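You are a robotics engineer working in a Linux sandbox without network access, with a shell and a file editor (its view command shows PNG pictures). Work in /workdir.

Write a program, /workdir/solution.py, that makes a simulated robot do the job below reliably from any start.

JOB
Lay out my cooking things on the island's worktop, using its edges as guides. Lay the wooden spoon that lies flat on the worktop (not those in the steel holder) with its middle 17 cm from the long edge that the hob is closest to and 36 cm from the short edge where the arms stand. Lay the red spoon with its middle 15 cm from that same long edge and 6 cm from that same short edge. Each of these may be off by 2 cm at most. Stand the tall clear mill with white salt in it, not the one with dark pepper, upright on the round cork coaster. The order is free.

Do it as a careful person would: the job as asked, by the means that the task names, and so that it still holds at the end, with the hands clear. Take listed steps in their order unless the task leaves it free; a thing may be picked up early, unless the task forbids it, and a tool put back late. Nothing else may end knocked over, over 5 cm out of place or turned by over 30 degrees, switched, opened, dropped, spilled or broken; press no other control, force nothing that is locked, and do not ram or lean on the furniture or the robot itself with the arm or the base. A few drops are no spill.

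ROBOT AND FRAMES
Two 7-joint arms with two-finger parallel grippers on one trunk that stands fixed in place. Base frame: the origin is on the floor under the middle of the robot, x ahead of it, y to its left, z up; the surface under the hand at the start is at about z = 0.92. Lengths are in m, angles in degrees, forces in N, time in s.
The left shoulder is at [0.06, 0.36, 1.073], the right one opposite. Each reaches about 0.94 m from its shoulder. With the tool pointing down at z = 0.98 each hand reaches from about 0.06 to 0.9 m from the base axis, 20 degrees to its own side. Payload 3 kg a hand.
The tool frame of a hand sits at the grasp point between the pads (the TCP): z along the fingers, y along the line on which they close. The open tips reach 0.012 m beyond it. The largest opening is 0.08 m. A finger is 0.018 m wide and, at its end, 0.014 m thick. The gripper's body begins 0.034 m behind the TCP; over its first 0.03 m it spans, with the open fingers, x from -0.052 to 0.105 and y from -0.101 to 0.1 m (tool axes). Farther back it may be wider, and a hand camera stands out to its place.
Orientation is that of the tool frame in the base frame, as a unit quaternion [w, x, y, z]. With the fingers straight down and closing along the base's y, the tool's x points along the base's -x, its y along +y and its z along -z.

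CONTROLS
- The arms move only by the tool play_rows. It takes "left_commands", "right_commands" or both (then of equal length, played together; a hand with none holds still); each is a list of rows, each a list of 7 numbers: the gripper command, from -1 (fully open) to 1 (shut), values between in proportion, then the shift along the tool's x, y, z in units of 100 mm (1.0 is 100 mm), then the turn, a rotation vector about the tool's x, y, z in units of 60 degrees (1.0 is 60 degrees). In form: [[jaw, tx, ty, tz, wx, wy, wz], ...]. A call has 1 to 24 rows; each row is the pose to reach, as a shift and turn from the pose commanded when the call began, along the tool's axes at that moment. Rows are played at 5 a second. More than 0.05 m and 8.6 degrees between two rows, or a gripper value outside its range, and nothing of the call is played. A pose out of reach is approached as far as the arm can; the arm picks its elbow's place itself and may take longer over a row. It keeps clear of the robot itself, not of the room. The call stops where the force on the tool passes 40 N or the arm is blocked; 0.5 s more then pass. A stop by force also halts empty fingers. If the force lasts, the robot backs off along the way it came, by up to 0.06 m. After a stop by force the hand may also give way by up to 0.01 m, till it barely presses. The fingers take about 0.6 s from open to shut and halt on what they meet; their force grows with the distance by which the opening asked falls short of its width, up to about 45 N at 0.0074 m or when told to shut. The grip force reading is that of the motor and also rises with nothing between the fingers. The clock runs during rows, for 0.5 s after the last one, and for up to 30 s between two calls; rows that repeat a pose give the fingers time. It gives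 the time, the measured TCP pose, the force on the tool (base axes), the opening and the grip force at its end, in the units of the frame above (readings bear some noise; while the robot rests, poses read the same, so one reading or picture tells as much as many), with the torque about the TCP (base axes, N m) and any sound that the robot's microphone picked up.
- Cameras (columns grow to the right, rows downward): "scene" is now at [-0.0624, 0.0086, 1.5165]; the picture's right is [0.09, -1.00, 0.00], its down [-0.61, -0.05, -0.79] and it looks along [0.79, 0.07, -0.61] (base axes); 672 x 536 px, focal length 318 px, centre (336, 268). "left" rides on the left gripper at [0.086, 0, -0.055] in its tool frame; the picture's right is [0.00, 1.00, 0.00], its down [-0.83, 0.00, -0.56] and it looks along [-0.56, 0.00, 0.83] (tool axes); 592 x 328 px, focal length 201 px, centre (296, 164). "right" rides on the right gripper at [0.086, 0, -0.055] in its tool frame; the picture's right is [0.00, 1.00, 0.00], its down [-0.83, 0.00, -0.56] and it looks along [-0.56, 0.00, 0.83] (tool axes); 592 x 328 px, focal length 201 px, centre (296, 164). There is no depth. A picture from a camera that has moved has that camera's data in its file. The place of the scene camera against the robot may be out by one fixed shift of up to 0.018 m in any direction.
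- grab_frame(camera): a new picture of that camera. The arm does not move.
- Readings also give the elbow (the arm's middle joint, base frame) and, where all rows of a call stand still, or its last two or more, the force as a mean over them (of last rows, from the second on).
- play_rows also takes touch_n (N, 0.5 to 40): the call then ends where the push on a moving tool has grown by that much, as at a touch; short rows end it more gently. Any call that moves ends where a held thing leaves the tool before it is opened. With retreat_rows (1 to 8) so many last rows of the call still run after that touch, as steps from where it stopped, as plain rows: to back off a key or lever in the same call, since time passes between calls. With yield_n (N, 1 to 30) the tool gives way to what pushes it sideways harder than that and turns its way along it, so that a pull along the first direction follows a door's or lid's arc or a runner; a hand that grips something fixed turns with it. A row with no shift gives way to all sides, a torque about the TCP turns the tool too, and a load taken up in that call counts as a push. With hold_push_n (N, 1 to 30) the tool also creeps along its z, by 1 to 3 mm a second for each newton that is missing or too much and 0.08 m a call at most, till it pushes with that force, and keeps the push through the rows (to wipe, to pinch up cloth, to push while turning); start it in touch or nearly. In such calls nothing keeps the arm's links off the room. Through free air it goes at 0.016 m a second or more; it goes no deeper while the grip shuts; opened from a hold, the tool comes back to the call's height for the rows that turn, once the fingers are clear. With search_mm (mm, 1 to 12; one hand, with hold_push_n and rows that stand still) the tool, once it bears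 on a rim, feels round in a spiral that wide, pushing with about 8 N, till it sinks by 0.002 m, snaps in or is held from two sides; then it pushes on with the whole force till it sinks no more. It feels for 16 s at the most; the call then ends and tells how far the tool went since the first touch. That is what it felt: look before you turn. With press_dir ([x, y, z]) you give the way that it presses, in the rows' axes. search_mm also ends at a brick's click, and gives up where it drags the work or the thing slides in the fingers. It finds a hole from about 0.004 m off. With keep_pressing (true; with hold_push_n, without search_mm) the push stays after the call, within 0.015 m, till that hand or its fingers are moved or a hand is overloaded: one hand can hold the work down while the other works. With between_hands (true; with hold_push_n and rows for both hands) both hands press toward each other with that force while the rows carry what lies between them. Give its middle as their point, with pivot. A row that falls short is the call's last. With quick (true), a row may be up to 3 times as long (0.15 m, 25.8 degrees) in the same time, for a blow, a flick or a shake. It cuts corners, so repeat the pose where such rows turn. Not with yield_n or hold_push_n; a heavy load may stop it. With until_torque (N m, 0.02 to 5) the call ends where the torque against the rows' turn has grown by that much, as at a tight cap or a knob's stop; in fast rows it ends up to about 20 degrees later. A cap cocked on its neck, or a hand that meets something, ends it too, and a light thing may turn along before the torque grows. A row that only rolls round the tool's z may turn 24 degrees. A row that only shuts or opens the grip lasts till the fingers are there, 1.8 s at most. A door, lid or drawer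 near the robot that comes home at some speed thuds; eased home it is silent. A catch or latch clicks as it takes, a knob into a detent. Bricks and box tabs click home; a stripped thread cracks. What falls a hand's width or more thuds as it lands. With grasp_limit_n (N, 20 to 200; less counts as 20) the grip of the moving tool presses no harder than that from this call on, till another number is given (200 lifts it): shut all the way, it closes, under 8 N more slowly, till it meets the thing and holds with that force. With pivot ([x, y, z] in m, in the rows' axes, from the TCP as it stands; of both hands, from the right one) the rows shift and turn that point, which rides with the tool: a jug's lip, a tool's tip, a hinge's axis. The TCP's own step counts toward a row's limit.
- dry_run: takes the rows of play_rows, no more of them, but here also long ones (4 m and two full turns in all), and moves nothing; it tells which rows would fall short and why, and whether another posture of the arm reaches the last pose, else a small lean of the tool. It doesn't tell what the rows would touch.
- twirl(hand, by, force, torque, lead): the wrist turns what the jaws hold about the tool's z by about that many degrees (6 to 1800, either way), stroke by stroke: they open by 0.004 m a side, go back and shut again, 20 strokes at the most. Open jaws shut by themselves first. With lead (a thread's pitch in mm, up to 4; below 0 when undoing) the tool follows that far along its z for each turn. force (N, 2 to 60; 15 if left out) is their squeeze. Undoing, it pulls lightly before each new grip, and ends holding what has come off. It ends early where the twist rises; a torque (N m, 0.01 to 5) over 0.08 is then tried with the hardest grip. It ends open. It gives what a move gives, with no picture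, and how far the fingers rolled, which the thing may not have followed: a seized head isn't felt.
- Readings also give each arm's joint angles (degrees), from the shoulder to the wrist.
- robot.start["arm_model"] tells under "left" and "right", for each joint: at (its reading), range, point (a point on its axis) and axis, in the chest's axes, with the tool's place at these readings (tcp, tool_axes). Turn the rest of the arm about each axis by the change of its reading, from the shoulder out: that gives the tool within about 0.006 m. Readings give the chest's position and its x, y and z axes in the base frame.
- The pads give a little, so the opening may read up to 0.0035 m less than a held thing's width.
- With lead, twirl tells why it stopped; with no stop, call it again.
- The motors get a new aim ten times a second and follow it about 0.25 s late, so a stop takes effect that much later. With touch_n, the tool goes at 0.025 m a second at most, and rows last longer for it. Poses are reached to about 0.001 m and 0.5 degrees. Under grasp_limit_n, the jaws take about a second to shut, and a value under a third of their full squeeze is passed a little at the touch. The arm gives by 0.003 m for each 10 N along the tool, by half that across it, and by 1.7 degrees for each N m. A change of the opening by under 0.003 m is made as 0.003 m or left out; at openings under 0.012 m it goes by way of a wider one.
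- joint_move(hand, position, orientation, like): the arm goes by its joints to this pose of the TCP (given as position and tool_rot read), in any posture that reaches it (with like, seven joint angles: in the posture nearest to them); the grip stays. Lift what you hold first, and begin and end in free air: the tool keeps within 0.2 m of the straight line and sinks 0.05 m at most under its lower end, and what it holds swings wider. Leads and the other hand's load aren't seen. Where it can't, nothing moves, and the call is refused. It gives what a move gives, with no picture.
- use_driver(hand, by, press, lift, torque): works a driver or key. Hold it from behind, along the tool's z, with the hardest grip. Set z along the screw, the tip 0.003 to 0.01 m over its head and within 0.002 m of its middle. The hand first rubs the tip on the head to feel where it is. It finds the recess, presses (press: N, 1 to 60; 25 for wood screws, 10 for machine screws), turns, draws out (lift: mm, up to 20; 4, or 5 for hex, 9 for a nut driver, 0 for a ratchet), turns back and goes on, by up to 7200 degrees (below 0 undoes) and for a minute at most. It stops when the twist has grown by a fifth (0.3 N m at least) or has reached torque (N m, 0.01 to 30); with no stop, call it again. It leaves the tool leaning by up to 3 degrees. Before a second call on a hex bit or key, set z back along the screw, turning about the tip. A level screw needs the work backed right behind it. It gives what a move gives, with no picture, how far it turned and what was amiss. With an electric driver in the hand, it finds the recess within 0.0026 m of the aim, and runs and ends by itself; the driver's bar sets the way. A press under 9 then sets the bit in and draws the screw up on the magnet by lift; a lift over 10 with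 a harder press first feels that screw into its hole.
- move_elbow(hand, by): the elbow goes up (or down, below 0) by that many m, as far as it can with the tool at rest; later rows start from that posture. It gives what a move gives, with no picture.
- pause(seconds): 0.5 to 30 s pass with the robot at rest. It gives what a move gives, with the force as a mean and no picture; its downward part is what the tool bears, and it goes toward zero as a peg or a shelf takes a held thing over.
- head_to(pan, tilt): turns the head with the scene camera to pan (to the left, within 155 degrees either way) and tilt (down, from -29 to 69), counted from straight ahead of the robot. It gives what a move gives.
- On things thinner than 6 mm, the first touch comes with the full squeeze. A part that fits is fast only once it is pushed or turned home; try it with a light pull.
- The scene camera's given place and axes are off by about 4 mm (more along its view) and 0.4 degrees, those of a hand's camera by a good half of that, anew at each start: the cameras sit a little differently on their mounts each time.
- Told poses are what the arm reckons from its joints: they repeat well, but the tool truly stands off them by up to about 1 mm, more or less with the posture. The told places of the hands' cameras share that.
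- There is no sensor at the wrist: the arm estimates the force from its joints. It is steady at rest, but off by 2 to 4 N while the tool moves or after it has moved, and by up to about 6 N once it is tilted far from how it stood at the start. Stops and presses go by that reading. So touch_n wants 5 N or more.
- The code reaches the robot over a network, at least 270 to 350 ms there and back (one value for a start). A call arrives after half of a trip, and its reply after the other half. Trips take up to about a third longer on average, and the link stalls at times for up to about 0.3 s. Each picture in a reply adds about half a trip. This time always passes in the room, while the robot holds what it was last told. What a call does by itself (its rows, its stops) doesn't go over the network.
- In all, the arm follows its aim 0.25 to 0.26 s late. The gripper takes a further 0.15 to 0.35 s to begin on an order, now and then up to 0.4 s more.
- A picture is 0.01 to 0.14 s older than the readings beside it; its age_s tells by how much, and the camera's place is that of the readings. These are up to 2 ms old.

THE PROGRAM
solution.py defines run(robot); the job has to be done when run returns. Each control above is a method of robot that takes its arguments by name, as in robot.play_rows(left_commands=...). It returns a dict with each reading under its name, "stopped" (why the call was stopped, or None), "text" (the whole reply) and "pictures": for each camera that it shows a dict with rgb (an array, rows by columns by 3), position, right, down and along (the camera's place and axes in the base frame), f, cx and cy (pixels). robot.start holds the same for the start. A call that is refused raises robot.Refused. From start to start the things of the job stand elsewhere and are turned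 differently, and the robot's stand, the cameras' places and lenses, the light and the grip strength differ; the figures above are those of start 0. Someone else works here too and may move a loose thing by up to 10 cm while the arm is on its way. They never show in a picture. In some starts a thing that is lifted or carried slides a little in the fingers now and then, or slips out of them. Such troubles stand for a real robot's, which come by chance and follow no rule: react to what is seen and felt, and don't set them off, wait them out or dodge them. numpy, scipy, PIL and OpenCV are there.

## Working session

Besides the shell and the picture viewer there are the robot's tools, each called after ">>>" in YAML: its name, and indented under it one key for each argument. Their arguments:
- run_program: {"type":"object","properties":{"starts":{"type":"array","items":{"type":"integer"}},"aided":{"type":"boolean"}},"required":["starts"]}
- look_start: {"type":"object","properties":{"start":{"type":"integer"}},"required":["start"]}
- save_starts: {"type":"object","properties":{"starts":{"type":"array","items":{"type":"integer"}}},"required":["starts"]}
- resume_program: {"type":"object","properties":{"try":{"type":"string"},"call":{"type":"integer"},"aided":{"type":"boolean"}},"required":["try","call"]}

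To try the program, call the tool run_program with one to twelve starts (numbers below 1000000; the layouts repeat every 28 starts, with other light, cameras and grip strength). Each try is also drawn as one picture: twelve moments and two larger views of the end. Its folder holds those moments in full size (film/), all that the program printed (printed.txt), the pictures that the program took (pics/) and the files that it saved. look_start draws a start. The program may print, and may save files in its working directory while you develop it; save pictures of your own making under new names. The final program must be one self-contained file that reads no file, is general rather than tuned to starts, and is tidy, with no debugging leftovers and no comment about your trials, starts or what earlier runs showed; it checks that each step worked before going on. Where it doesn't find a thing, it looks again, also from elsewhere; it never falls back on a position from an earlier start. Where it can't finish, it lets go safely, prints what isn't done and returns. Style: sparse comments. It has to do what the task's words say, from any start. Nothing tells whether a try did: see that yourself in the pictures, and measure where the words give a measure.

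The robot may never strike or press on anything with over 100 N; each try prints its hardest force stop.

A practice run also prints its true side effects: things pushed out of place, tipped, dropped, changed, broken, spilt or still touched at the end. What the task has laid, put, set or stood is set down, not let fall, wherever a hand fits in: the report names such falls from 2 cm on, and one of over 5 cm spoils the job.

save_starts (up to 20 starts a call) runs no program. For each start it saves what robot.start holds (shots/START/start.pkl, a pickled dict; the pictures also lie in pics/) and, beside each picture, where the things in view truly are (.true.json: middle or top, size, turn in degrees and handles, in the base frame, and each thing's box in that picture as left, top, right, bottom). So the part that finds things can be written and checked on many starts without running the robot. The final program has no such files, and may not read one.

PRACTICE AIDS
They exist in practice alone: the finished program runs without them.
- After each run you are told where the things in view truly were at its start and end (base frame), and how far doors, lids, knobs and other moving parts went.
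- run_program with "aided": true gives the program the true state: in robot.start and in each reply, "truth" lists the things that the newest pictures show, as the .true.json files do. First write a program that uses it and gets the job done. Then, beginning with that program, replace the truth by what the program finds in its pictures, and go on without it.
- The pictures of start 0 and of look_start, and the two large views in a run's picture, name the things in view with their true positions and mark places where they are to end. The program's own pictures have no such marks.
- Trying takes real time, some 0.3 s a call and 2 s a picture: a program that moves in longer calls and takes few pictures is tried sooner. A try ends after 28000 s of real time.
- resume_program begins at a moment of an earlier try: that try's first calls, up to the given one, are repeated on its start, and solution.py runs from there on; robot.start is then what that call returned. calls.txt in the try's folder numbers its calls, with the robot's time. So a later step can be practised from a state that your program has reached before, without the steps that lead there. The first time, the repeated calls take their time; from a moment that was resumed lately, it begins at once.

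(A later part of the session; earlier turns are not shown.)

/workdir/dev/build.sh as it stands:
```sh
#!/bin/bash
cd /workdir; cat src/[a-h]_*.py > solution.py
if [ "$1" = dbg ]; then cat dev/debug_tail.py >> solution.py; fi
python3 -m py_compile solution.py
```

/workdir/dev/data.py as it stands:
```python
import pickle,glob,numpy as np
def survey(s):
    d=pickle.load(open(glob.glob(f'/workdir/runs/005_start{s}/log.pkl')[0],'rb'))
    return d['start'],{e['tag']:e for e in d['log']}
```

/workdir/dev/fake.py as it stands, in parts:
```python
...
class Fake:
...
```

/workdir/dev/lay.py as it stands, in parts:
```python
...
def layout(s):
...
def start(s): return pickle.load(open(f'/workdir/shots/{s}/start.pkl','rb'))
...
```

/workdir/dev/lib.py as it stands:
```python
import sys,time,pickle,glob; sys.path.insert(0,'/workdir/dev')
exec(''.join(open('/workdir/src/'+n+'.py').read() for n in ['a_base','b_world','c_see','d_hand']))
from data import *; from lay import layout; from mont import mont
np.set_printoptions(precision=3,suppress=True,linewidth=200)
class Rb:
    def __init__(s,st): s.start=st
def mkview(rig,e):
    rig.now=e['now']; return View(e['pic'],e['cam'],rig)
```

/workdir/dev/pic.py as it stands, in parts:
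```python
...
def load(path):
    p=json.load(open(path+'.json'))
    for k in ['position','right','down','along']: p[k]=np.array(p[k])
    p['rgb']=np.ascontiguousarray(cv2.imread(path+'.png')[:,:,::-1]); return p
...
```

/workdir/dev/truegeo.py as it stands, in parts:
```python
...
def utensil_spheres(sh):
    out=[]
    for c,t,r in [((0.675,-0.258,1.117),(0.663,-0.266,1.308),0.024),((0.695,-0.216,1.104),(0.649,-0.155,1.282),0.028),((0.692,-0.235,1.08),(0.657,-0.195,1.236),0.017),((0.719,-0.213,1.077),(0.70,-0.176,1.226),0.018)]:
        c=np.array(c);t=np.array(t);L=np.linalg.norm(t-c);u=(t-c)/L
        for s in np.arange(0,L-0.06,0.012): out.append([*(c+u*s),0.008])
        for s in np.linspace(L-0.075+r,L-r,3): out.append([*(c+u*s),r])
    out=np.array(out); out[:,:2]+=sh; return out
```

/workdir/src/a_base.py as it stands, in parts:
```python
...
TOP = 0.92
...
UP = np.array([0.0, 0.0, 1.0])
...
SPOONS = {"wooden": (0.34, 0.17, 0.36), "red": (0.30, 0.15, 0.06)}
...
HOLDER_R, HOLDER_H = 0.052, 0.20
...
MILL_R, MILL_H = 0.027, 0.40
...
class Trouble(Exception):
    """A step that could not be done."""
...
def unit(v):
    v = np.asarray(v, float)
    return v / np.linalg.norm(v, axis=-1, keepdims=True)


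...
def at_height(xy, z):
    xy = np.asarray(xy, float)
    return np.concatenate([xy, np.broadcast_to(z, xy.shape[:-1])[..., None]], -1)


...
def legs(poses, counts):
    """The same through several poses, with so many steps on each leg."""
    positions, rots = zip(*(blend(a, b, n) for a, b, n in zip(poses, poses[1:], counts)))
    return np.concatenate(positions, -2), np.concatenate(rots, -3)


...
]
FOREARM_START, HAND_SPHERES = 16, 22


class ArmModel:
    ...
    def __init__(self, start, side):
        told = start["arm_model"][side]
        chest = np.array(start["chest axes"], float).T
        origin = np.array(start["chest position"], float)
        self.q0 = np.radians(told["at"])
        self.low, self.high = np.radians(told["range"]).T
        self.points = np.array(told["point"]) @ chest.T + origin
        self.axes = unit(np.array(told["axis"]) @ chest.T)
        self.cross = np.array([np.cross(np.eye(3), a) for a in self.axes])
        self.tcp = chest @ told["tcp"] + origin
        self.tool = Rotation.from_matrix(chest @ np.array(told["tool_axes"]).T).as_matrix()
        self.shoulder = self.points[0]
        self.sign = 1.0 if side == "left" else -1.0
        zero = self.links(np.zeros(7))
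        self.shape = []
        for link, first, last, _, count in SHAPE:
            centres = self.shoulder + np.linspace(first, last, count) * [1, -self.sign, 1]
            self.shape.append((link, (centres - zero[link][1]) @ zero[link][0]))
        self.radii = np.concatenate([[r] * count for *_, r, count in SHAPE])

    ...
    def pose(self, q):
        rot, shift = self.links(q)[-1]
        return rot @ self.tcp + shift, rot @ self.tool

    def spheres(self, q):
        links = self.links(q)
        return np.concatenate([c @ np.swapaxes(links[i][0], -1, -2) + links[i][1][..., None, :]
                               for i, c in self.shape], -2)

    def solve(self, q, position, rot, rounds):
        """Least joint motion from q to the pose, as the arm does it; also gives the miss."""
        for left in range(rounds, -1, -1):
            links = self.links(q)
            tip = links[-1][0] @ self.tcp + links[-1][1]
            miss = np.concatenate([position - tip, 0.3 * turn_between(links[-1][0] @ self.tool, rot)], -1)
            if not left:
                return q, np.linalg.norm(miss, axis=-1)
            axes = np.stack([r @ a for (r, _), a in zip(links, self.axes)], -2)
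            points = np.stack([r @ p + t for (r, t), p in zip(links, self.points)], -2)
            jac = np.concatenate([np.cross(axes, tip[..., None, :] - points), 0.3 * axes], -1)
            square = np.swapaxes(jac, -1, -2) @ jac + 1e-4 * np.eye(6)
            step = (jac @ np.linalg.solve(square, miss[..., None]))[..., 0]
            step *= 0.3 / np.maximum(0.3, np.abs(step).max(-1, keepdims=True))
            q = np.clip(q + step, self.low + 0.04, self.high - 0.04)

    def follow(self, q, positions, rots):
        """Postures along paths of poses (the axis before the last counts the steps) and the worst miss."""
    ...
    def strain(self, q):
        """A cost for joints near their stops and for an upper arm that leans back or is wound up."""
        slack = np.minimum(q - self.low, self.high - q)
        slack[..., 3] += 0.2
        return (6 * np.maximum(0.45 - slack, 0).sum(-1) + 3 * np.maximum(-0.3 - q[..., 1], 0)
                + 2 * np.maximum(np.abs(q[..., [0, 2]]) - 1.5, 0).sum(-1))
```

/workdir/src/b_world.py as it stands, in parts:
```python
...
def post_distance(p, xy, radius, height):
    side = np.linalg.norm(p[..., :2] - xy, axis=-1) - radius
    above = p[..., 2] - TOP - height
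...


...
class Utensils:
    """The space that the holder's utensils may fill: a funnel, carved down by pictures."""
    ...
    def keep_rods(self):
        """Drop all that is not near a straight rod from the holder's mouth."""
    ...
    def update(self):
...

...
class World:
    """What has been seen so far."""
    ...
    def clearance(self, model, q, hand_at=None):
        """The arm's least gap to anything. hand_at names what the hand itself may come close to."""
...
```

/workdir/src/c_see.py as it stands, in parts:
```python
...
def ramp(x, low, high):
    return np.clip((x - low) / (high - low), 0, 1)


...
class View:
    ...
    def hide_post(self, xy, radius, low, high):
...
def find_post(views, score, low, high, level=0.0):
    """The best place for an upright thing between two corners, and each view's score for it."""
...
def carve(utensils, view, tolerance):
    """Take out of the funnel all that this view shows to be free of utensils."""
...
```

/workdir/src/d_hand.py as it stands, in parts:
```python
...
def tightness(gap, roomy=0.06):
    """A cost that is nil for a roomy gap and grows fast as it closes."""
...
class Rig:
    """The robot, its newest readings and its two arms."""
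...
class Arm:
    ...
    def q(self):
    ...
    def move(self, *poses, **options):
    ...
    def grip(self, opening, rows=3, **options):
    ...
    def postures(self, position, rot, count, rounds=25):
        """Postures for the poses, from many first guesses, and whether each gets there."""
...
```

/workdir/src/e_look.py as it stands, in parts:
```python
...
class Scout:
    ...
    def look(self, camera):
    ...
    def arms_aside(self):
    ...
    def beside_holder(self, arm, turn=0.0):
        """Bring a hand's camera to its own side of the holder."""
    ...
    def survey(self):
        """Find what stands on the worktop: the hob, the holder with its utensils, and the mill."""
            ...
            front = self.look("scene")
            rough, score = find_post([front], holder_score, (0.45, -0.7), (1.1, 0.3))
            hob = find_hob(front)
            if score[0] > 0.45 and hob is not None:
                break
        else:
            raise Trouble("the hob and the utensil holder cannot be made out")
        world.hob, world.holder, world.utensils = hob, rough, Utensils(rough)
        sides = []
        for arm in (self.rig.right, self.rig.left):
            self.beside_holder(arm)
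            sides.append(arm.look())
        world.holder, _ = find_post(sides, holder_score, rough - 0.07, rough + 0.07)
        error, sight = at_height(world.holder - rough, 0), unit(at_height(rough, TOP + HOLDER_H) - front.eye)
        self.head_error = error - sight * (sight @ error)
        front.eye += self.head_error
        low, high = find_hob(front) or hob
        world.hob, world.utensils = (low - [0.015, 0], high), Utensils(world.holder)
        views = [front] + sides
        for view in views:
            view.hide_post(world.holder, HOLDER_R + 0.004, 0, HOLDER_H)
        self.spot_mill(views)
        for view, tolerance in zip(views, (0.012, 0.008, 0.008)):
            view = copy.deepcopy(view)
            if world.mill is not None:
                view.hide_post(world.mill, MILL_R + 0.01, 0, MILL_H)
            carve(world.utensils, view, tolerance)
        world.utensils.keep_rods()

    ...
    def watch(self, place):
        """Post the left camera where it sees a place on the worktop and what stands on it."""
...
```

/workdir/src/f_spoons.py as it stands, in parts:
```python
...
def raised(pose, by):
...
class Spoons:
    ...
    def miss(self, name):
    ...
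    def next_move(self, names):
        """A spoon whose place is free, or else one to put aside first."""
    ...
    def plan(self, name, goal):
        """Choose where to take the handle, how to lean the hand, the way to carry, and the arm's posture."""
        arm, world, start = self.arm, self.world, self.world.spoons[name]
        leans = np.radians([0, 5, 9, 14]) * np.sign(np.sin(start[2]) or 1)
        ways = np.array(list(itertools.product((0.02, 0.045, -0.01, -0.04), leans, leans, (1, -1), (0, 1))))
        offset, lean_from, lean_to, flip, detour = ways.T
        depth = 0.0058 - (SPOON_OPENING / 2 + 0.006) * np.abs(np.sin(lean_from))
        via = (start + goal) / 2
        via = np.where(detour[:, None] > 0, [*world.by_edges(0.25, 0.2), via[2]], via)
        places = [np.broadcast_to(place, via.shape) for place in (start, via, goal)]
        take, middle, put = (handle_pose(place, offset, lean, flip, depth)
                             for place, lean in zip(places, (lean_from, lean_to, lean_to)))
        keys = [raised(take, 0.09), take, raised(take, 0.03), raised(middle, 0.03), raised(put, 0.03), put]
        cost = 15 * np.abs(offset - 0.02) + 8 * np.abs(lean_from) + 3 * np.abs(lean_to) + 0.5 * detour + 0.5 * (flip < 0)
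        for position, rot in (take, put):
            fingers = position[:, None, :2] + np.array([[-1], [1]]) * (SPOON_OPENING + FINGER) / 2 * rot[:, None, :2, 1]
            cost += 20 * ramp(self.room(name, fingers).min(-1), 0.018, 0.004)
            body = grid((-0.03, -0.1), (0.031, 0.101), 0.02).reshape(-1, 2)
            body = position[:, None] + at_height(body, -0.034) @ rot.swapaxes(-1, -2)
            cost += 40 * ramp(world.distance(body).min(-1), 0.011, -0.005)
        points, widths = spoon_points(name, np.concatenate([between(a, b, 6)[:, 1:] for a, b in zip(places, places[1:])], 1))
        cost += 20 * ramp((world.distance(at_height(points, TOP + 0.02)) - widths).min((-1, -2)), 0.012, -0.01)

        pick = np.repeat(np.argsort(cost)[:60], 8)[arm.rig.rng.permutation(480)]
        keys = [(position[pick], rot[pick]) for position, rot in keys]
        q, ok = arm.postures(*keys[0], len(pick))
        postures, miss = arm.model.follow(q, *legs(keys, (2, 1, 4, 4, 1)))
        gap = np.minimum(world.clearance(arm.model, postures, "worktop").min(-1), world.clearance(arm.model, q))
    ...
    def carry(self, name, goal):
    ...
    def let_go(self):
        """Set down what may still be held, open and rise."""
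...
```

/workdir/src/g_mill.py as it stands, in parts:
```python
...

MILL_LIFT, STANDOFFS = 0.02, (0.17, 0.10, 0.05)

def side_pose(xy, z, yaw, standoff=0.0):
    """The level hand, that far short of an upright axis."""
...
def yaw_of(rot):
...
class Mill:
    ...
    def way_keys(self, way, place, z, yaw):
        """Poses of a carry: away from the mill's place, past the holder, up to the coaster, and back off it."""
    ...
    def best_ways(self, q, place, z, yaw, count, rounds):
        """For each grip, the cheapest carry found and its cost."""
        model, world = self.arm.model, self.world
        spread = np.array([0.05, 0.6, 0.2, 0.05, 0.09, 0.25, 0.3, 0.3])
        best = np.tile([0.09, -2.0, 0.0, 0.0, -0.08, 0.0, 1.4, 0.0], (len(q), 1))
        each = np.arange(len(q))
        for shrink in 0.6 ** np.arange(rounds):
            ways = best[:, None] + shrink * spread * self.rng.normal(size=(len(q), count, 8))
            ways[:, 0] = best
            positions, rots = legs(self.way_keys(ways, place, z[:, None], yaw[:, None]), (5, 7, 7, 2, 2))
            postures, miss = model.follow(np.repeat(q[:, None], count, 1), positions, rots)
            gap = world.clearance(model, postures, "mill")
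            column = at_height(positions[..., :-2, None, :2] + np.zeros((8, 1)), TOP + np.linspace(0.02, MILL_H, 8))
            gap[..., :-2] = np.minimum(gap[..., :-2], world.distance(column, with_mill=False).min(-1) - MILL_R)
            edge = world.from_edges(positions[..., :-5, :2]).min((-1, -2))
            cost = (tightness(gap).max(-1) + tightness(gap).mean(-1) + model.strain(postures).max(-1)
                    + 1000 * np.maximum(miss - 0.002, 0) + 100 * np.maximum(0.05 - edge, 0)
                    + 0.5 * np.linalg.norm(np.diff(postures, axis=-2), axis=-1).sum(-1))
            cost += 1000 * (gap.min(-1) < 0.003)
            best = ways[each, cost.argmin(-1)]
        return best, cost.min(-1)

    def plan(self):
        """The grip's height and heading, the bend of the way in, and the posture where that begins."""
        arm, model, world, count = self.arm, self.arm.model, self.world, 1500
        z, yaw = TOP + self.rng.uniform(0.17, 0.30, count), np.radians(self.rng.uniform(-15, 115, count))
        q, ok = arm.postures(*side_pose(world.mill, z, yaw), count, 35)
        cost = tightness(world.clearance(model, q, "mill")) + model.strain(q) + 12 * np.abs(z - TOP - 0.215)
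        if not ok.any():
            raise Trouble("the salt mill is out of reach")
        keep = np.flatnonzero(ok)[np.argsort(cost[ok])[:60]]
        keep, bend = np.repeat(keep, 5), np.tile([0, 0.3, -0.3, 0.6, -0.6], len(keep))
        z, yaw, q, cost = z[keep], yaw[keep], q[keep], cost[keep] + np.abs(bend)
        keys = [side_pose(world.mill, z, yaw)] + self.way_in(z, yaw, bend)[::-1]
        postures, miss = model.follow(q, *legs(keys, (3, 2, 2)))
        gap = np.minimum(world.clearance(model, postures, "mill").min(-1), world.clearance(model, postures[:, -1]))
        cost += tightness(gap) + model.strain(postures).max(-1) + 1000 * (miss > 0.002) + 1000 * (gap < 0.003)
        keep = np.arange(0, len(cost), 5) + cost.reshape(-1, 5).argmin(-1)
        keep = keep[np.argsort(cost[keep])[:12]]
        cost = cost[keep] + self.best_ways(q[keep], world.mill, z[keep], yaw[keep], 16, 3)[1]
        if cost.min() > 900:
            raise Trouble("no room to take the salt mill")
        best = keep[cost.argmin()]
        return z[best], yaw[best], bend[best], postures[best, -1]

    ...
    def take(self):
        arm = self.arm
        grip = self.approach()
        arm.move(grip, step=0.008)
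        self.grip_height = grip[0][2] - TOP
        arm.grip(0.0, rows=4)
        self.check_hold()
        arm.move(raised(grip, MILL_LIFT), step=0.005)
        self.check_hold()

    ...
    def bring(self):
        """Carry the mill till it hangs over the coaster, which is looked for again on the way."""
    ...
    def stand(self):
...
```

```bash
cd /workdir; wc -l src/*; sed -i "s/for n in \['a_base','b_world','c_see','d_hand'\]/for n in ['a_base','b_world','c_see','d_hand','e_look','f_spoons','g_mill','h_run']/" dev/lib.py
cat > dev/mkut.py <<'E'
exec(open('/workdir/dev/lib.py').read())
out=[]
for s in range(112,124):
    st,L=survey(s); w=World(); rig=Rig(Rb(st),w)
    V={k:mkview(rig,e) for k,e in L.items()}
    h0,s0=find_post([V['scene']],holder_score,(0.45,-0.7),(1.1,0.3))
    h,s1=find_post([V['r1'],V['l1']],holder_score,h0-0.07,h0+0.07)
    d=at_height(h-h0,0); los=unit(at_height(h,1.12)-V['scene'].eye); d-=los*(los@d)
    V['scene'].eye+=d
    w.holder=h; w.utensils=Utensils(h)
    for v in V.values(): v.hide_post(h,HOLDER_R+0.004,0,HOLDER_H)
    m,s2=find_post([V['scene'],V['r1'],V['l1']],salt_score,(0.28,-0.85),(1.15,0.15))
    print(s,((h-layout(s%28)['utensil holder'][:2])*1000).round(),s1,((m-layout(s%28)['salt mill'][:2])*1000).round(),s2)
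    for k,tol in [('scene',0.012),('r1',0.008),('l1',0.008)]:
        V[k].hide_post(m,MILL_R+0.01,0,MILL_H); carve(w.utensils,V[k],tol)
    w.utensils.keep_rods(); out.append(w.utensils.filled)
pickle.dump(out,open('/workdir/dev/ut.pkl','wb'))
E
python3 dev/mkut.py
cat > dev/t4.py <<'E'
exec(open('/workdir/dev/lib.py').read())
from fake import Fake; from lay import start; from truegeo import *
UT=pickle.load(open('/workdir/dev/ut.pkl','rb'))
class Stub(Scout):
    def mill_in_place(s): return True
    def coaster(s): return True
def setup(s):
    T=layout(s%28); sh=T['shift']; w=World(); rb=Fake(start(s),globals()); rig=Rig(rb,w); sc=Stub(rig); sc.arms_aside()
    w.holder=T['utensil holder'][:2]; w.utensils=Utensils(w.holder); w.utensils.filled=UT[s%12].copy(); w.utensils.update()
    w.hob=(sh+[0.745,-0.175],sh+[1.7,0.3]); w.mill=T['salt mill'][:2]; w.coaster=T['cork coaster'][:2]
    w.corner=sh+[0.3,0.4]; w.inward=np.array([[0,-1.],[1,0]])
    w.spoons={'wooden':np.r_[T['wooden spoon'][:2],np.pi/2],'red':np.r_[T['silicone spoon'][:2],np.pi/2]}
    sc.beside_holder(rig.right); sc.beside_holder(rig.left)
    return T,w,rb,rig,sc
def truegap(rb,rig,w,sh,hand,mill=False):
    m=getattr(rig,hand).model; q=np.array([x for h,x in rb.trace if h==hand]); c=m.spheres(q); U=utensil_spheres(sh)
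    du=(np.linalg.norm(c[:,:,None]-U[:,:3],axis=-1)-U[:,3]).min(-1)-m.radii
    dh=post_distance(c,w.holder,HOLDER_R,HOLDER_H)-m.radii
    return round(du.min(),3),round(dh.min(),3)
if __name__=='__main__':
  for s in map(int,sys.argv[2:]) if len(sys.argv)>2 else range(28):
    T,w,rb,rig,sc=setup(s); t0=time.time(); rb.trace=[]
    try:
      if sys.argv[1]=='spoon':
        S=Spoons(rig,sc); S.sight=lambda n:0.0; S.check_hold=lambda n:None; out=[]
        pl=S.plan
        def plan(n,g):
            r=pl(n,g); out.append((n,np.array(r[2][:4]).round(2).tolist(),int(np.linalg.norm(r[1][:2]-(g+w.spoons[n])[:2]/2)>0.001))); return r
        S.plan=plan
        while (todo:=[n for n in SPOONS if S.miss(n)>0.005]):
            n,g=S.next_move(todo); S.carry(n,g); w.spoons[n]=g
        print(s,out,truegap(rb,rig,w,T['shift'],'left'),'%.1fs'%(time.time()-t0))
      else:
        M=Mill(rig,sc); M.check_hold=lambda:None; sc.watch(w.coaster)
        bw=M.best_ways; cs=[]
        def b(*a): r=bw(*a); cs.append(round(r[1].min(),1)); return r
        M.best_ways=b
        M.take(); p,R=rig.right.pose; q=np.degrees(rig.right.q).round(); g1=truegap(rb,rig,w,T['shift'],'right'); rb.trace=[]
        M.bring(); M.in_hand=lambda:(rig.right.pose[0]-M.grip_height*UP,UP); M.stand(); y2=yaw_of(rig.right.pose[1]); 
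        P=rig.right.model.pose(np.array([x for h,x in rb.trace]))[0]; M.let_go()
        print(s,'z %.3f yaw %d -> %d'%(p[2]-0.02,np.degrees(yaw_of(R)),np.degrees(y2)),q,cs,g1,truegap(rb,rig,w,T['shift'],'right'),'mill-holder %.3f'%(np.linalg.norm(P[:,:2]-w.holder,axis=1).min()-0.079),'%.1fs'%(time.time()-t0))
    except Trouble as e: print(s,'TROUBLE',e)
E
export OMP_NUM_THREADS=1 OPENBLAS_NUM_THREADS=1; python3 dev/t4.py spoon > /tmp/a.txt 2>&1 & python3 dev/t4.py mill > /tmp/b.txt 2>&1; wait; sed 's/np.float64//g' /tmp/a.txt /tmp/b.txt
```

```text
  195 src/a_base.py
   95 src/b_world.py
  325 src/c_see.py
  163 src/d_hand.py
  146 src/e_look.py
  176 src/f_spoons.py
  230 src/g_mill.py
   17 src/h_run.py
 1347 total
112 [0. 1.] [0.819 0.788] [-0.  4.] [0.912 0.929 0.694]
113 [-0. -1.] [0.829 0.81 ] [-2.  1.] [0.519 0.927 0.703]
114 [ 2. -1.] [0.804 0.733] [1. 2.] [0.81  0.899 0.646]
115 [-2. -2.] [0.874 0.846] [-2. -0.] [0.421 0.86  0.829]
116 [-1. -1.] [0.874 0.786] [ 1. -1.] [0.749 0.944 0.687]
117 [ 1. -3.] [0.828 0.781] [ 1. -1.] [0.506 0.715 0.865]
118 [  1. -11.] [0.833 0.728] [-2. -5.] [0.727 0.853 0.451]
119 [ 1. -4.] [0.805 0.823] [ 2. -0.] [0.704 0.792 0.722]
120 [2. 1.] [0.855 0.703] [2. 3.] [0.398 0.813 0.756]
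121 [ 0. -4.] [0.817 0.803] [-0.  2.] [0.345 0.95  0.827]
122 [ 2. -2.] [0.663 0.678] [ 2. -1.] [ 0.912  0.916 -0.003]
123 [ 1. -2.] [0.865 0.855] [ 0. -1.] [0.388 0.785 0.707]
0 [('wooden', [0.02, 0.24, 0.0, 1.0], 0), ('red', [0.02, 0.0, 0.24, 1.0], 0)] ((0.219), (0.27)) 0.8s
1 [('wooden', [0.02, 0.24, 0.0, 1.0], 0), ('red', [0.02, 0.0, 0.24, 1.0], 0)] ((0.1), (0.188)) 0.8s
2 [('red', [0.02, 0.0, 0.16, 1.0], 0), ('wooden', [0.02, 0.24, 0.0, 1.0], 0)] ((0.137), (0.198)) 0.8s
3 [('wooden', [0.02, 0.24, 0.0, 1.0], 0), ('red', [0.02, 0.0, 0.16, 1.0], 0)] ((0.218), (0.277)) 0.8s
4 [('wooden', [0.02, 0.24, 0.0, 1.0], 0), ('red', [0.02, 0.0, 0.24, 1.0], 0)] ((0.23), (0.304)) 0.8s
5 [('wooden', [0.02, 0.24, 0.0, 1.0], 0), ('red', [0.02, 0.0, 0.24, 1.0], 0)] ((0.133), (0.204)) 0.8s
6 [('wooden', [0.02, 0.24, 0.0, 1.0], 0), ('red', [0.02, 0.0, 0.24, 1.0], 0)] ((0.179), (0.26)) 0.8s
7 [('red', [0.02, 0.0, 0.24, 1.0], 0), ('wooden', [0.02, 0.24, 0.0, 1.0], 0)] ((0.066), (0.143)) 0.9s
8 [('wooden', [0.02, 0.24, 0.0, 1.0], 0), ('red', [0.02, 0.0, 0.0, 1.0], 0)] ((0.103), (0.181)) 0.8s
9 [('wooden', [0.02, 0.0, 0.0, -1.0], 0), ('red', [0.02, 0.0, 0.09, 1.0], 0)] ((0.174), (0.226)) 0.8s
10 [('wooden', [0.02, 0.24, 0.0, 1.0], 0), ('red', [0.02, 0.0, 0.24, 1.0], 0)] ((0.175), (0.223)) 0.8s
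11 [('wooden', [0.02, 0.0, 0.0, 1.0], 0), ('red', [0.02, 0.0, 0.24, 1.0], 0), ('wooden', [0.02, 0.24, 0.0, 1.0], 0)] ((0.174), (0.246)) 1.2s
12 [('wooden', [0.02, 0.0, 0.0, 1.0], 0), ('red', [0.02, 0.0, 0.0, 1.0], 0), ('wooden', [0.02, 0.24, 0.0, 1.0], 0)] ((0.156), (0.223)) 1.2s
13 [('wooden', [0.02, 0.24, 0.0, 1.0], 0), ('red', [0.02, 0.0, 0.09, 1.0], 0)] ((0.152), (0.214)) 0.8s
14 [('wooden', [0.02, 0.24, 0.0, 1.0], 0), ('red', [0.02, 0.0, 0.0, 1.0], 0)] ((0.155), (0.22)) 0.8s
15 [('wooden', [0.02, 0.24, 0.0, 1.0], 0), ('red', [0.02, 0.0, 0.24, 1.0], 0)] ((0.192), (0.273)) 0.8s
16 [('wooden', [0.02, 0.24, 0.0, 1.0], 0), ('red', [0.02, 0.0, 0.09, 1.0], 0)] ((0.155), (0.234)) 0.8s
17 [('red', [0.02, 0.0, 0.0, 1.0], 0), ('wooden', [0.02, 0.24, 0.0, 1.0], 0)] ((0.087), (0.166)) 0.8s
18 [('wooden', [0.02, 0.24, 0.0, 1.0], 0), ('red', [0.02, 0.0, 0.24, 1.0], 0)] ((0.184), (0.238)) 0.8s
19 [('wooden', [0.02, 0.24, 0.0, -1.0], 0), ('red', [0.02, 0.0, 0.24, 1.0], 0)] ((0.155), (0.188)) 0.8s
20 [('red', [0.02, 0.0, 0.16, 1.0], 0), ('wooden', [0.02, 0.24, 0.0, 1.0], 0)] ((0.078), (0.149)) 0.7s
21 [('wooden', [0.02, 0.24, 0.0, 1.0], 0), ('red', [0.02, 0.0, 0.24, 1.0], 0)] ((0.229), (0.294)) 0.7s
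22 [('wooden', [0.02, 0.24, 0.0, 1.0], 0), ('red', [0.02, 0.0, 0.16, 1.0], 0)] ((0.121), (0.208)) 0.8s
23 [('wooden', [0.02, 0.24, 0.0, 1.0], 0), ('red', [0.02, 0.0, 0.24, 1.0], 0)] ((0.059), (0.138)) 0.7s
24 [('wooden', [0.02, 0.24, 0.0, 1.0], 0), ('red', [0.02, 0.0, 0.16, 1.0], 0)] ((0.153), (0.229)) 0.8s
25 [('wooden', [0.02, 0.24, 0.0, 1.0], 0), ('red', [0.02, 0.0, 0.0, 1.0], 0)] ((0.159), (0.224)) 0.8s
26 [('wooden', [0.02, 0.24, 0.0, 1.0], 0), ('red', [0.02, 0.0, 0.24, 1.0], 0)] ((0.108), (0.161)) 0.8s
27 [('wooden', [0.02, 0.24, 0.0, 1.0], 0), ('red', [0.02, 0.0, 0.24, 1.0], 0)] ((0.178), (0.254)) 0.8s
0 z 1.135 yaw 43 -> 102 [  6.  38. -27.  80. 118.  70.  64.] [(1.3), (1.4)] ((0.145), (0.093)) ((0.145), (0.1)) mill-holder 0.142 1.6s
1 z 1.135 yaw 43 -> 79 [  6.  58. -25.  47. 119.  57.  76.] [(1.4), (1.4)] ((0.073), (0.086)) ((0.081), (0.083)) mill-holder 0.123 1.7s
2 z 1.136 yaw 51 -> 123 [-33.  30.  20.  89.  93.  65.  59.] [(1.2), (1.2)] ((0.14), (0.104)) ((0.087), (0.104)) mill-holder 0.141 1.7s
3 z 1.129 yaw 62 -> 82 [-17.  56.  -1.  48.  93.  80.  76.] [(1.2), (1.2)] ((0.146), (0.086)) ((0.083), (0.084)) mill-holder 0.081 1.6s
4 z 1.136 yaw 51 -> 130 [-32.  33.  20.  86.  92.  64.  61.] [(1.2), (1.2)] ((0.143), (0.103)) ((0.08), (0.085)) mill-holder 0.102 1.6s
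5 z 1.217 yaw 83 -> 18 [-14.  58.  27.  36.  67.  82.  88.] [(6.2), (7.2)] ((0.065), (0.071)) ((0.065), (0.092)) mill-holder 0.069 1.6s
6 z 1.136 yaw 51 -> 115 [-16.  58.  21.  46.  81.  53.  76.] [(1.4), (1.3)] ((0.171), (0.119)) ((0.115), (0.117)) mill-holder 0.112 1.6s
7 z 1.127 yaw 28 -> 110 [  8.  69. -24.  27. 120.  31.  82.] [(1.8), (1.6)] ((0.104), (0.099)) ((0.12), (0.117)) mill-holder 0.129 1.6s
8 z 1.216 yaw 58 -> 98 [-5. 54. -1. 41. 93. 64. 85.] [(1.5), (1.3)] ((0.071), (0.075)) ((0.074), (0.097)) mill-holder 0.098 1.6s
9 z 1.219 yaw 67 -> 73 [ 1. 57. -9. 35. 99. 73. 88.] [(1.9), (1.5)] ((0.064), (0.078)) ((0.065), (0.1)) mill-holder 0.077 1.5s
10 z 1.124 yaw 83 -> 104 [-19.  26.  -0.  95.  83. 101.  58.] [(0.9), (0.9)] ((0.072), (0.055)) ((0.085), (0.071)) mill-holder 0.048 1.6s
11 z 1.114 yaw 53 -> 84 [-12.  78.  63.  26.  31.  43.  89.] [(2.0), (5.0)] ((0.045), (0.024)) ((0.064), (0.04)) mill-holder 0.128 1.5s
   miss right 0.02498748111586933
   miss right 0.15645057741452154
   miss right 0.5342115420009536
   miss right 0.9349233033679578
   miss right 1.2906016190148466
   miss right 1.3426401029541957
   miss right 1.2796265420206017
   miss right 0.8716139786964252
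   miss right 1.1728306217830773
   miss right 1.804611251437948
   miss right 0.5236969788228024
   miss right 1.0168542560252276
   miss right 1.6292673245794993
   miss right 1.750582122439754
   miss right 1.417757174024154
   miss right 1.569903584969512
   miss right 1.5428163726083302
   miss right 1.8665335142382689
   miss right 1.9450541552257619
   miss right 1.8133292420210476
   miss right 1.762625354127862
   miss right 1.7884185602177014
   miss right 1.807977072589766
   miss right 1.7270309108311166
   miss right 1.6846191605072822
   miss right 1.6617773048813902
   miss right 1.6480575315082253
   miss right 1.6365978935236958
   miss right 1.625224503480013
   miss right 1.6139390471971278
Traceback (most recent call last):
  File "/workdir/dev/t4.py", line 39, in <module>
    M.bring(); M.in_hand=lambda:(rig.right.pose[0]-M.grip_height*UP,UP); M.stand(); y2=yaw_of(rig.right.pose[1]);
    ~~~~~~~^^
  File "<string>", line 1264, in bring
  File "<string>", line 694, in move
  File "<string>", line 691, in line
  File "<string>", line 678, in play
  File "<string>", line 638, in call
  File "/workdir/dev/fake.py", line 23, in play_rows
    r=np.array(r); assert np.linalg.norm(r[1:4]-last[1:4])<0.5; last=r
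                          ^^^^^^^^^^^^^^^^^^^^^^^^^^^^^^^^^^^^
AssertionError
```

```bash
cd /workdir; sed -i 's/leans = np.radians(\[0, 5, 9, 14\]) \* np.sign(np.sin(start\[2\]) or 1)/leans = np.radians([0, 5, 9, 14]) * (-1 if np.sin(start[2]) > 0 else 1)/' src/f_spoons.py
export OMP_NUM_THREADS=1 OPENBLAS_NUM_THREADS=1
cat > dev/t5.py <<'E'
import sys; src=open('/workdir/dev/t4.py').read().split("if __name__")[0]; exec(src)
T,w,rb,rig,sc=setup(12)
M=Mill(rig,sc); M.check_hold=lambda:None; sc.watch(w.coaster); M.take()
arm=rig.right; position,rot=arm.pose; z,yaw=np.array([position[2]-MILL_LIFT]),np.array([yaw_of(rot)]); place=position[:2]
print(np.degrees(arm.q),np.degrees(arm.model.low),np.degrees(arm.model.high))
ways,cost=M.best_ways(arm.q[None],place,z,yaw,80,5); print(ways,cost)
K=M.way_keys(ways[0],place,z[0],yaw[0])
for n in [(5,7,7,2,2),(15,21,21,2,2)]:
    P,miss=arm.model.follow(arm.q,*legs(K,n)); print(miss); print(np.degrees(P[:8]).round())
E
python3 dev/t5.py; python3 dev/t4.py spoon 0 2 7 9 19 20 23
```

```text
[-14.325  71.281  65.466  26.213  25.618  57.137  97.808] [-164.  -99. -164.    6. -164.  -33. -209.] [164.  99. 164. 174. 164. 179. 119.]
[[ 0.13  -1.815  0.096  0.118 -0.154 -0.478  1.953 -0.256]] [7.7]
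0.0020792254718371085
[[-17.  71.  64.  27.  28.  61.  97.]
 [-24.  67.  63.  37.  32.  60.  94.]
 [-26.  67.  64.  36.  32.  64.  94.]
 [-27.  68.  63.  34.  32.  68.  95.]
 [-26.  71.  63.  27.  30.  74.  97.]
 [-36.  64.  62.  43.  37.  70.  92.]
 [-42.  62.  63.  50.  39.  68.  90.]
 [-46.  60.  63.  55.  40.  68.  88.]]
0.0018588792819387223
[[-15.  71.  65.  26.  27.  59.  98.]
 [-17.  70.  63.  28.  29.  59.  97.]
 [-21.  68.  64.  35.  31.  57.  95.]
 [-22.  68.  64.  36.  31.  58.  95.]
 [-23.  67.  64.  37.  32.  59.  94.]
 [-24.  67.  64.  37.  32.  60.  94.]
 [-25.  67.  64.  37.  32.  61.  94.]
 [-26.  67.  64.  37.  32.  62.  94.]]
0 [('wooden', [0.02, -0.0, -0.24, 1.0], 0), ('red', [0.02, -0.0, -0.0, 1.0], 0)] (np.float64(0.23), np.float64(0.276)) 0.9s
2 [('red', [0.02, -0.24, -0.0, 1.0], 0), ('wooden', [0.02, -0.0, -0.24, 1.0], 0)] (np.float64(0.15), np.float64(0.213)) 0.8s
7 [('red', [0.02, -0.16, -0.0, 1.0], 0), ('wooden', [0.02, -0.0, -0.24, 1.0], 0)] (np.float64(0.109), np.float64(0.153)) 0.8s
9 [('wooden', [0.02, -0.0, -0.24, 1.0], 0), ('red', [0.02, -0.0, -0.0, 1.0], 0)] (np.float64(0.175), np.float64(0.226)) 0.9s
19 [('wooden', [-0.04, -0.0, -0.24, 1.0], 0), ('red', [0.02, -0.0, -0.0, 1.0], 0)] (np.float64(0.161), np.float64(0.203)) 0.8s
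20 [('red', [0.02, -0.16, -0.0, 1.0], 0), ('wooden', [0.02, -0.0, -0.24, 1.0], 0)] (np.float64(0.095), np.float64(0.16)) 0.8s
23 [('wooden', [0.02, -0.0, -0.24, 1.0], 0), ('red', [0.02, -0.0, -0.0, 1.0], 0)] (np.float64(0.095), np.float64(0.146)) 0.8s
```

```bash
cd /workdir; python3 - <<'E'
s=open('src/a_base.py').read()
s=s.replace('''        self.low, self.high = np.radians(told["range"]).T
''','''        self.low, self.high = np.radians(told["range"]).T
        self.low[3] = STRAIGHT_ELBOW
''').replace("FOREARM_START, HAND_SPHERES = 16, 22\n","FOREARM_START, HAND_SPHERES = 16, 22\nSTRAIGHT_ELBOW = np.radians(26.8)\n")
open('src/a_base.py','w').write(s)
s=open('src/g_mill.py').read()
s=s.replace('''            cost = (tightness(gap).max(-1) + tightness(gap).mean(-1) + model.strain(postures).max(-1)
''','''            burden = tightness(gap) + model.strain(postures)
            cost = (burden.max(-1) + 4 * burden.mean(-1)
''')
s=s.replace("1000 * np.maximum(miss - 0.002, 0)","5000 * np.maximum(miss - 0.0005, 0)")
open('src/g_mill.py','w').write(s)
s=open('src/f_spoons.py').read()
s=s.replace("0.011, -0.005)","0.007, -0.005)")
open('src/f_spoons.py','w').write(s)
s=open('src/e_look.py').read()
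s=s.replace('''        sides = []
        for arm in (self.rig.right, self.rig.left):
            self.beside_holder(arm)
            sides.append(arm.look())
''','''        sides = []
        for arm, turn in ((self.rig.right, 0.0), (self.rig.left, 0.0), (self.rig.left, 0.9)):
            self.beside_holder(arm, turn)
            sides.append(arm.look())
''').replace("(0.012, 0.008, 0.008)","(0.012, 0.008, 0.008, 0.008)")
open('src/e_look.py','w').write(s)
E
sed -i 's/def solve(self, q, position, rot, rounds)/&/' src/a_base.py
export OMP_NUM_THREADS=1 OPENBLAS_NUM_THREADS=1;  python3 dev/t4.py mill $(seq 0 13) > /tmp/a.txt 2>&1 & python3 dev/t4.py mill $(seq 14 27) > /tmp/b.txt 2>&1; wait; sed 's/np.float64//g' /tmp/a.txt /tmp/b.txt | head -60; dev/build.sh dbg
```

```text
0 z 1.135 yaw 43 -> 102 [  6.  38. -27.  80. 118.  70.  64.] [(1.3), (1.4)] ((0.145), (0.093)) ((0.145), (0.1)) mill-holder 0.142 1.7s
1 z 1.131 yaw 40 -> 80 [  7.  56. -24.  50. 120.  54.  74.] [(1.4), (1.3)] ((0.068), (0.076)) ((0.078), (0.08)) mill-holder 0.116 1.6s
2 z 1.136 yaw 51 -> 123 [-33.  30.  20.  89.  93.  65.  59.] [(1.2), (1.2)] ((0.14), (0.104)) ((0.087), (0.104)) mill-holder 0.141 1.6s
3 z 1.129 yaw 56 -> 82 [-17.  49.   1.  59.  95.  72.  71.] [(1.2), (1.2)] ((0.138), (0.077)) ((0.081), (0.085)) mill-holder 0.094 1.6s
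4 z 1.136 yaw 51 -> 126 [-32.  33.  20.  86.  92.  64.  61.] [(1.2), (1.2)] ((0.143), (0.103)) ((0.103), (0.109)) mill-holder 0.137 1.7s
5 z 1.211 yaw 82 -> 29 [  0.  55. -14.  40. 101.  92.  85.] [(9.0), (9.3)] ((0.066), (0.065)) ((0.065), (0.086)) mill-holder 0.067 1.7s
6 z 1.134 yaw 34 -> 100 [ -6.  47.   6.  60. 108.  39.  62.] [(1.4), (1.3)] ((0.128), (0.096)) ((0.117), (0.105)) mill-holder 0.113 1.7s
7 z 1.102 yaw 24 -> 108 [ 11.  68. -26.  33. 128.  29.  74.] [(1.7), (1.7)] ((0.102), (0.086)) ((0.111), (0.101)) mill-holder 0.143 1.8s
8 z 1.216 yaw 58 -> 96 [-5. 54. -1. 41. 93. 64. 85.] [(1.5), (1.3)] ((0.071), (0.075)) ((0.074), (0.096)) mill-holder 0.097 1.7s
9 z 1.219 yaw 67 -> 72 [ 1. 57. -9. 35. 99. 73. 88.] [(1.9), (1.6)] ((0.064), (0.078)) ((0.067), (0.1)) mill-holder 0.079 1.9s
10 z 1.124 yaw 83 -> 104 [-19.  26.  -0.  95.  83. 101.  58.] [(0.9), (0.9)] ((0.072), (0.055)) ((0.085), (0.071)) mill-holder 0.048 1.6s
   miss right 0.004034754610003666
   miss right 0.010198398434770196
   miss right 0.015736756514847114
11 z 1.107 yaw 54 -> 82 [-13.  78.  63.  29.  31.  42.  88.] [(4.2), (5.3)] ((0.042), (0.018)) ((0.06), (0.03)) mill-holder 0.101 1.6s
   miss right 0.010229431940108339
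   miss right 0.02462766006111518
   miss right 0.03625941932421158
   miss right 0.0037395692034156046
12 z 1.202 yaw 69 -> 102 [-14.  71.  64.  29.  27.  58.  98.] [(11.9), (16.1)] ((0.019), (0.06)) ((0.03), (0.068)) mill-holder 0.078 2.0s
13 z 1.136 yaw 72 -> 108 [-10.  24.  -4.  97.  93.  87.  59.] [(1.1), (1.0)] ((0.069), (0.054)) ((0.081), (0.074)) mill-holder 0.052 1.7s
14 z 1.122 yaw 73 -> 103 [-12.  48.  -7.  62.  95.  92.  70.] [(1.0), (1.0)] ((0.107), (0.055)) ((0.111), (0.066)) mill-holder 0.080 1.8s
15 z 1.112 yaw 72 -> 84 [-23.  50.  19.  61.  78.  79.  70.] [(1.3), (1.2)] ((0.112), (0.056)) ((0.073), (0.066)) mill-holder 0.099 1.6s
16 z 1.138 yaw 59 -> 111 [ -5.  44.  -6.  66. 101.  72.  69.] [(1.2), (1.1)] ((0.106), (0.061)) ((0.09), (0.072)) mill-holder 0.084 1.6s
17 z 1.217 yaw 62 -> 96 [-16.  52.  12.  45.  83.  71.  84.] [(1.3), (1.2)] ((0.061), (0.093)) ((0.067), (0.115)) mill-holder 0.066 1.7s
18 z 1.129 yaw 50 -> 119 [  0.  57. -18.  48. 112.  64.  76.] [(1.5), (1.5)] ((0.098), (0.09)) ((0.106), (0.093)) mill-holder 0.153 1.6s
   miss right 0.01100659922799943
   miss right 0.022905236882860582
   miss right 0.03313034433941678
   miss right 0.04214838131193031
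19 z 1.164 yaw 78 -> 94 [-6. 66. 29. 29. 63. 71. 91.] [(1.8), (2.6)] ((0.065), (0.05)) ((0.077), (0.052)) mill-holder 0.106 1.6s
20 z 1.136 yaw 72 -> 128 [-15.  39.  -4.  75.  92.  92.  67.] [(1.1), (1.1)] ((0.166), (0.119)) ((0.096), (0.1)) mill-holder 0.119 1.6s
21 z 1.136 yaw 51 -> 105 [-29.  40.  21.  76.  89.  60.  64.] [(1.2), (1.1)] ((0.144), (0.094)) ((0.103), (0.102)) mill-holder 0.148 1.9s
22 z 1.136 yaw 51 -> 88 [-31.  43.  18.  70.  87.  66.  67.] [(1.1), (1.0)] ((0.152), (0.103)) ((0.107), (0.091)) mill-holder 0.105 1.9s
   miss right 0.0034912110943402775
   miss right 0.008129633661366011
   miss right 0.012746364739956542
   miss right 0.017345867807522976
   miss right 0.021931414857372634
23 z 1.095 yaw 27 -> 114 [-6. 69. 14. 29. 88. 27. 78.] [(1.9), (1.8)] ((0.071), (0.054)) ((0.068), (0.065)) mill-holder 0.086 1.8s
24 z 1.136 yaw 72 -> 102 [-16.  49.  -3.  58.  92.  92.  73.] [(1.1), (1.1)] ((0.113), (0.064)) ((0.11), (0.071)) mill-holder 0.085 1.7s
25 z 1.115 yaw 60 -> 115 [-15.  52.   7.  56.  91.  71.  71.] [(1.3), (1.3)] ((0.106), (0.053)) ((0.108), (0.06)) mill-holder 0.103 1.6s
26 z 1.136 yaw 51 -> 79 [-32.  32.  21.  87.  93.  63.  60.] [(1.0), (0.9)] ((0.128), (0.087)) ((0.083), (0.082)) mill-holder 0.098 1.5s
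27 z 1.134 yaw 34 -> 99 [-14.  45.   3.  65. 105.  49.  64.] [(1.3), (1.3)] ((0.164), (0.135)) ((0.12), (0.121)) mill-holder 0.163 1.6s
```

```bash
cd /workdir; python3 - <<'E'
s=open('src/g_mill.py').read()
old=s[s.index("        arm, model, world, count = self.arm"):s.index("        z, yaw, q, cost = z[keep]")]
new='''        arm, model, world, rng, count = self.arm, self.arm.model, self.world, self.rng, 1200
        z, yaw = TOP + rng.uniform(*GRIP_HEIGHTS, count), np.radians(rng.uniform(-15, 115, count))
        q, ok = arm.postures(*side_pose(world.mill, z, yaw), count, 35)
        for spread in (1.0, 0.5, None):
            spare = 0.089 * (q[:, 3] - STRAIGHT_ELBOW) ** 2  # how much farther the arm could stretch
            cost = (tightness(world.clearance(model, q, "mill")) + model.strain(q)
                    + 12 * np.abs(z - TOP - 0.215) + 5 * ramp(spare, 0.008, 0.0))
            keep = np.flatnonzero(ok)[np.argsort(cost[ok])[:60]]
            if not len(keep):
                raise Trouble("the salt mill is out of reach")
            if spread:
                keep = rng.choice(keep, count)
                z = np.clip(z[keep] + rng.normal(0, 0.015 * spread, count), *np.add(GRIP_HEIGHTS, TOP))
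                yaw = yaw[keep] + rng.normal(0, 0.1 * spread, count)
                q, miss = model.solve(q[keep] + rng.normal(0, 0.2 * spread, (count, 7)), *side_pose(world.mill, z, yaw), 12)
                ok = miss < 0.001
        keep, bend = np.repeat(keep, 5), np.tile([0, 0.3, -0.3, 0.6, -0.6], len(keep))
'''
s=s.replace(old,new)
s=s.replace("MILL_LIFT, STANDOFFS = 0.02, (0.17, 0.10, 0.05)","MILL_LIFT, GRIP_HEIGHTS, STANDOFFS = 0.02, (0.17, 0.30), (0.17, 0.10, 0.05)")
s=s.replace("arm.move(raised(grip, MILL_LIFT), step=0.005)","arm.move(raised(grip, 0.005), (grip[0] + MILL_LIFT * UP - 0.005 * grip[1][:, 2], grip[1]), step=0.005)")
open('src/g_mill.py','w').write(s)
s=open('src/a_base.py').read()
s=s.replace('''            step = (jac @ np.linalg.solve(square, miss[..., None]))[..., 0]
''','''            step = (jac @ np.linalg.solve(square, miss[..., None]))[..., 0]
''')
open('src/a_base.py','w').write(s)
E
export OMP_NUM_THREADS=1 OPENBLAS_NUM_THREADS=1;  python3 dev/t4.py mill 1 5 7 8 9 11 12 19 23 > /tmp/a.txt 2>&1 & python3 dev/t4.py mill 29 33 35 36 37 39 17 14 > /tmp/b.txt 2>&1; wait; sed 's/np.float64//g' /tmp/a.txt /tmp/b.txt | head -60; dev/build.sh dbg
```

```text
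1 z 1.135 yaw 39 -> 79 [ -5.  52.   2.  52. 103.  45.  70.] [(1.5), (1.3)] ((0.088), (0.076)) ((0.082), (0.083)) mill-holder 0.095 1.7s
   miss right 0.004065095719211514
5 z 1.220 yaw 83 -> 27 [-23.  61.  50.  40.  48.  76.  90.] [(15.8), (13.2)] ((0.064), (0.073)) ((0.066), (0.095)) mill-holder 0.073 1.7s
7 z 1.130 yaw 28 -> 143 [-20.  76.  73.  41.  25.   9.  87.] [(4.4), (2.3)] ((0.127), (0.094)) ((0.08), (0.082)) mill-holder 0.160 2.1s
8 z 1.220 yaw 59 -> 100 [-29.  68.  71.  43.  25.  47.  95.] [(4.7), (4.0)] ((0.072), (0.079)) ((0.075), (0.101)) mill-holder 0.096 1.7s
9 z 1.220 yaw 67 -> 85 [-19.  59.  43.  42.  55.  59.  88.] [(2.8), (2.7)] ((0.062), (0.078)) ((0.065), (0.102)) mill-holder 0.064 1.6s
11 z 1.091 yaw 53 -> 93 [-17.  74.  56.  36.  43.  41.  81.] [(1.9), (4.1)] ((0.062), (0.025)) ((0.054), (0.039)) mill-holder 0.088 1.7s
   miss right 0.004835491344501936
   miss right 0.013344201783280257
   miss right 0.01630003079768473
   miss right 0.01936218287832223
   miss right 0.02251471845057265
   miss right 0.02574659398477985
12 z 1.184 yaw 70 -> 79 [-15.  72.  61.  29.  31.  60.  95.] [(15.3), (21.3)] ((0.033), (0.045)) ((0.043), (0.055)) mill-holder 0.083 2.1s
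19 z 1.193 yaw 74 -> 115 [-16.  61.  46.  43.  53.  61.  86.] [(3.2), (1.9)] ((0.077), (0.054)) ((0.09), (0.074)) mill-holder 0.101 1.6s
23 z 1.091 yaw 27 -> 112 [  2.  64. -14.  38. 119.  36.  70.] [(1.7), (1.5)] ((0.072), (0.057)) ((0.076), (0.07)) mill-holder 0.096 1.6s
29 z 1.135 yaw 39 -> 79 [ -0.  53.  -9.  52. 110.  49.  71.] [(1.5), (1.3)] ((0.08), (0.075)) ((0.082), (0.083)) mill-holder 0.091 1.7s
33 z 1.220 yaw 83 -> 34 [-22.  63.  53.  38.  44.  77.  91.] [(20.8), (16.3)] ((0.065), (0.073)) ((0.061), (0.095)) mill-holder 0.055 1.7s
35 z 1.090 yaw 26 -> 106 [ 14.  66. -33.  41. 136.  35.  71.] [(1.8), (1.7)] ((0.106), (0.092)) ((0.108), (0.092)) mill-holder 0.079 1.6s
36 z 1.220 yaw 59 -> 94 [-24.  61.  52.  42.  47.  52.  90.] [(5.2), (7.2)] ((0.071), (0.079)) ((0.078), (0.101)) mill-holder 0.103 1.7s
37 z 1.220 yaw 67 -> 82 [ 12.  58. -41.  41. 124.  81.  88.] [(1.9), (1.7)] ((0.063), (0.078)) ((0.069), (0.102)) mill-holder 0.082 1.6s
39 z 1.090 yaw 52 -> 87 [-4. 67. 13. 35. 86. 50. 76.] [(2.1), (1.6)] ((0.047), (0.024)) ((0.062), (0.04)) mill-holder 0.132 1.7s
17 z 1.220 yaw 64 -> 97 [-25.  57.  36.  41.  62.  67.  87.] [(1.6), (1.7)] ((0.066), (0.097)) ((0.07), (0.118)) mill-holder 0.064 1.6s
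14 z 1.135 yaw 78 -> 120 [-29.  57.  27.  50.  68.  87.  77.] [(1.1), (1.0)] ((0.11), (0.061)) ((0.09), (0.073)) mill-holder 0.075 1.6s
```

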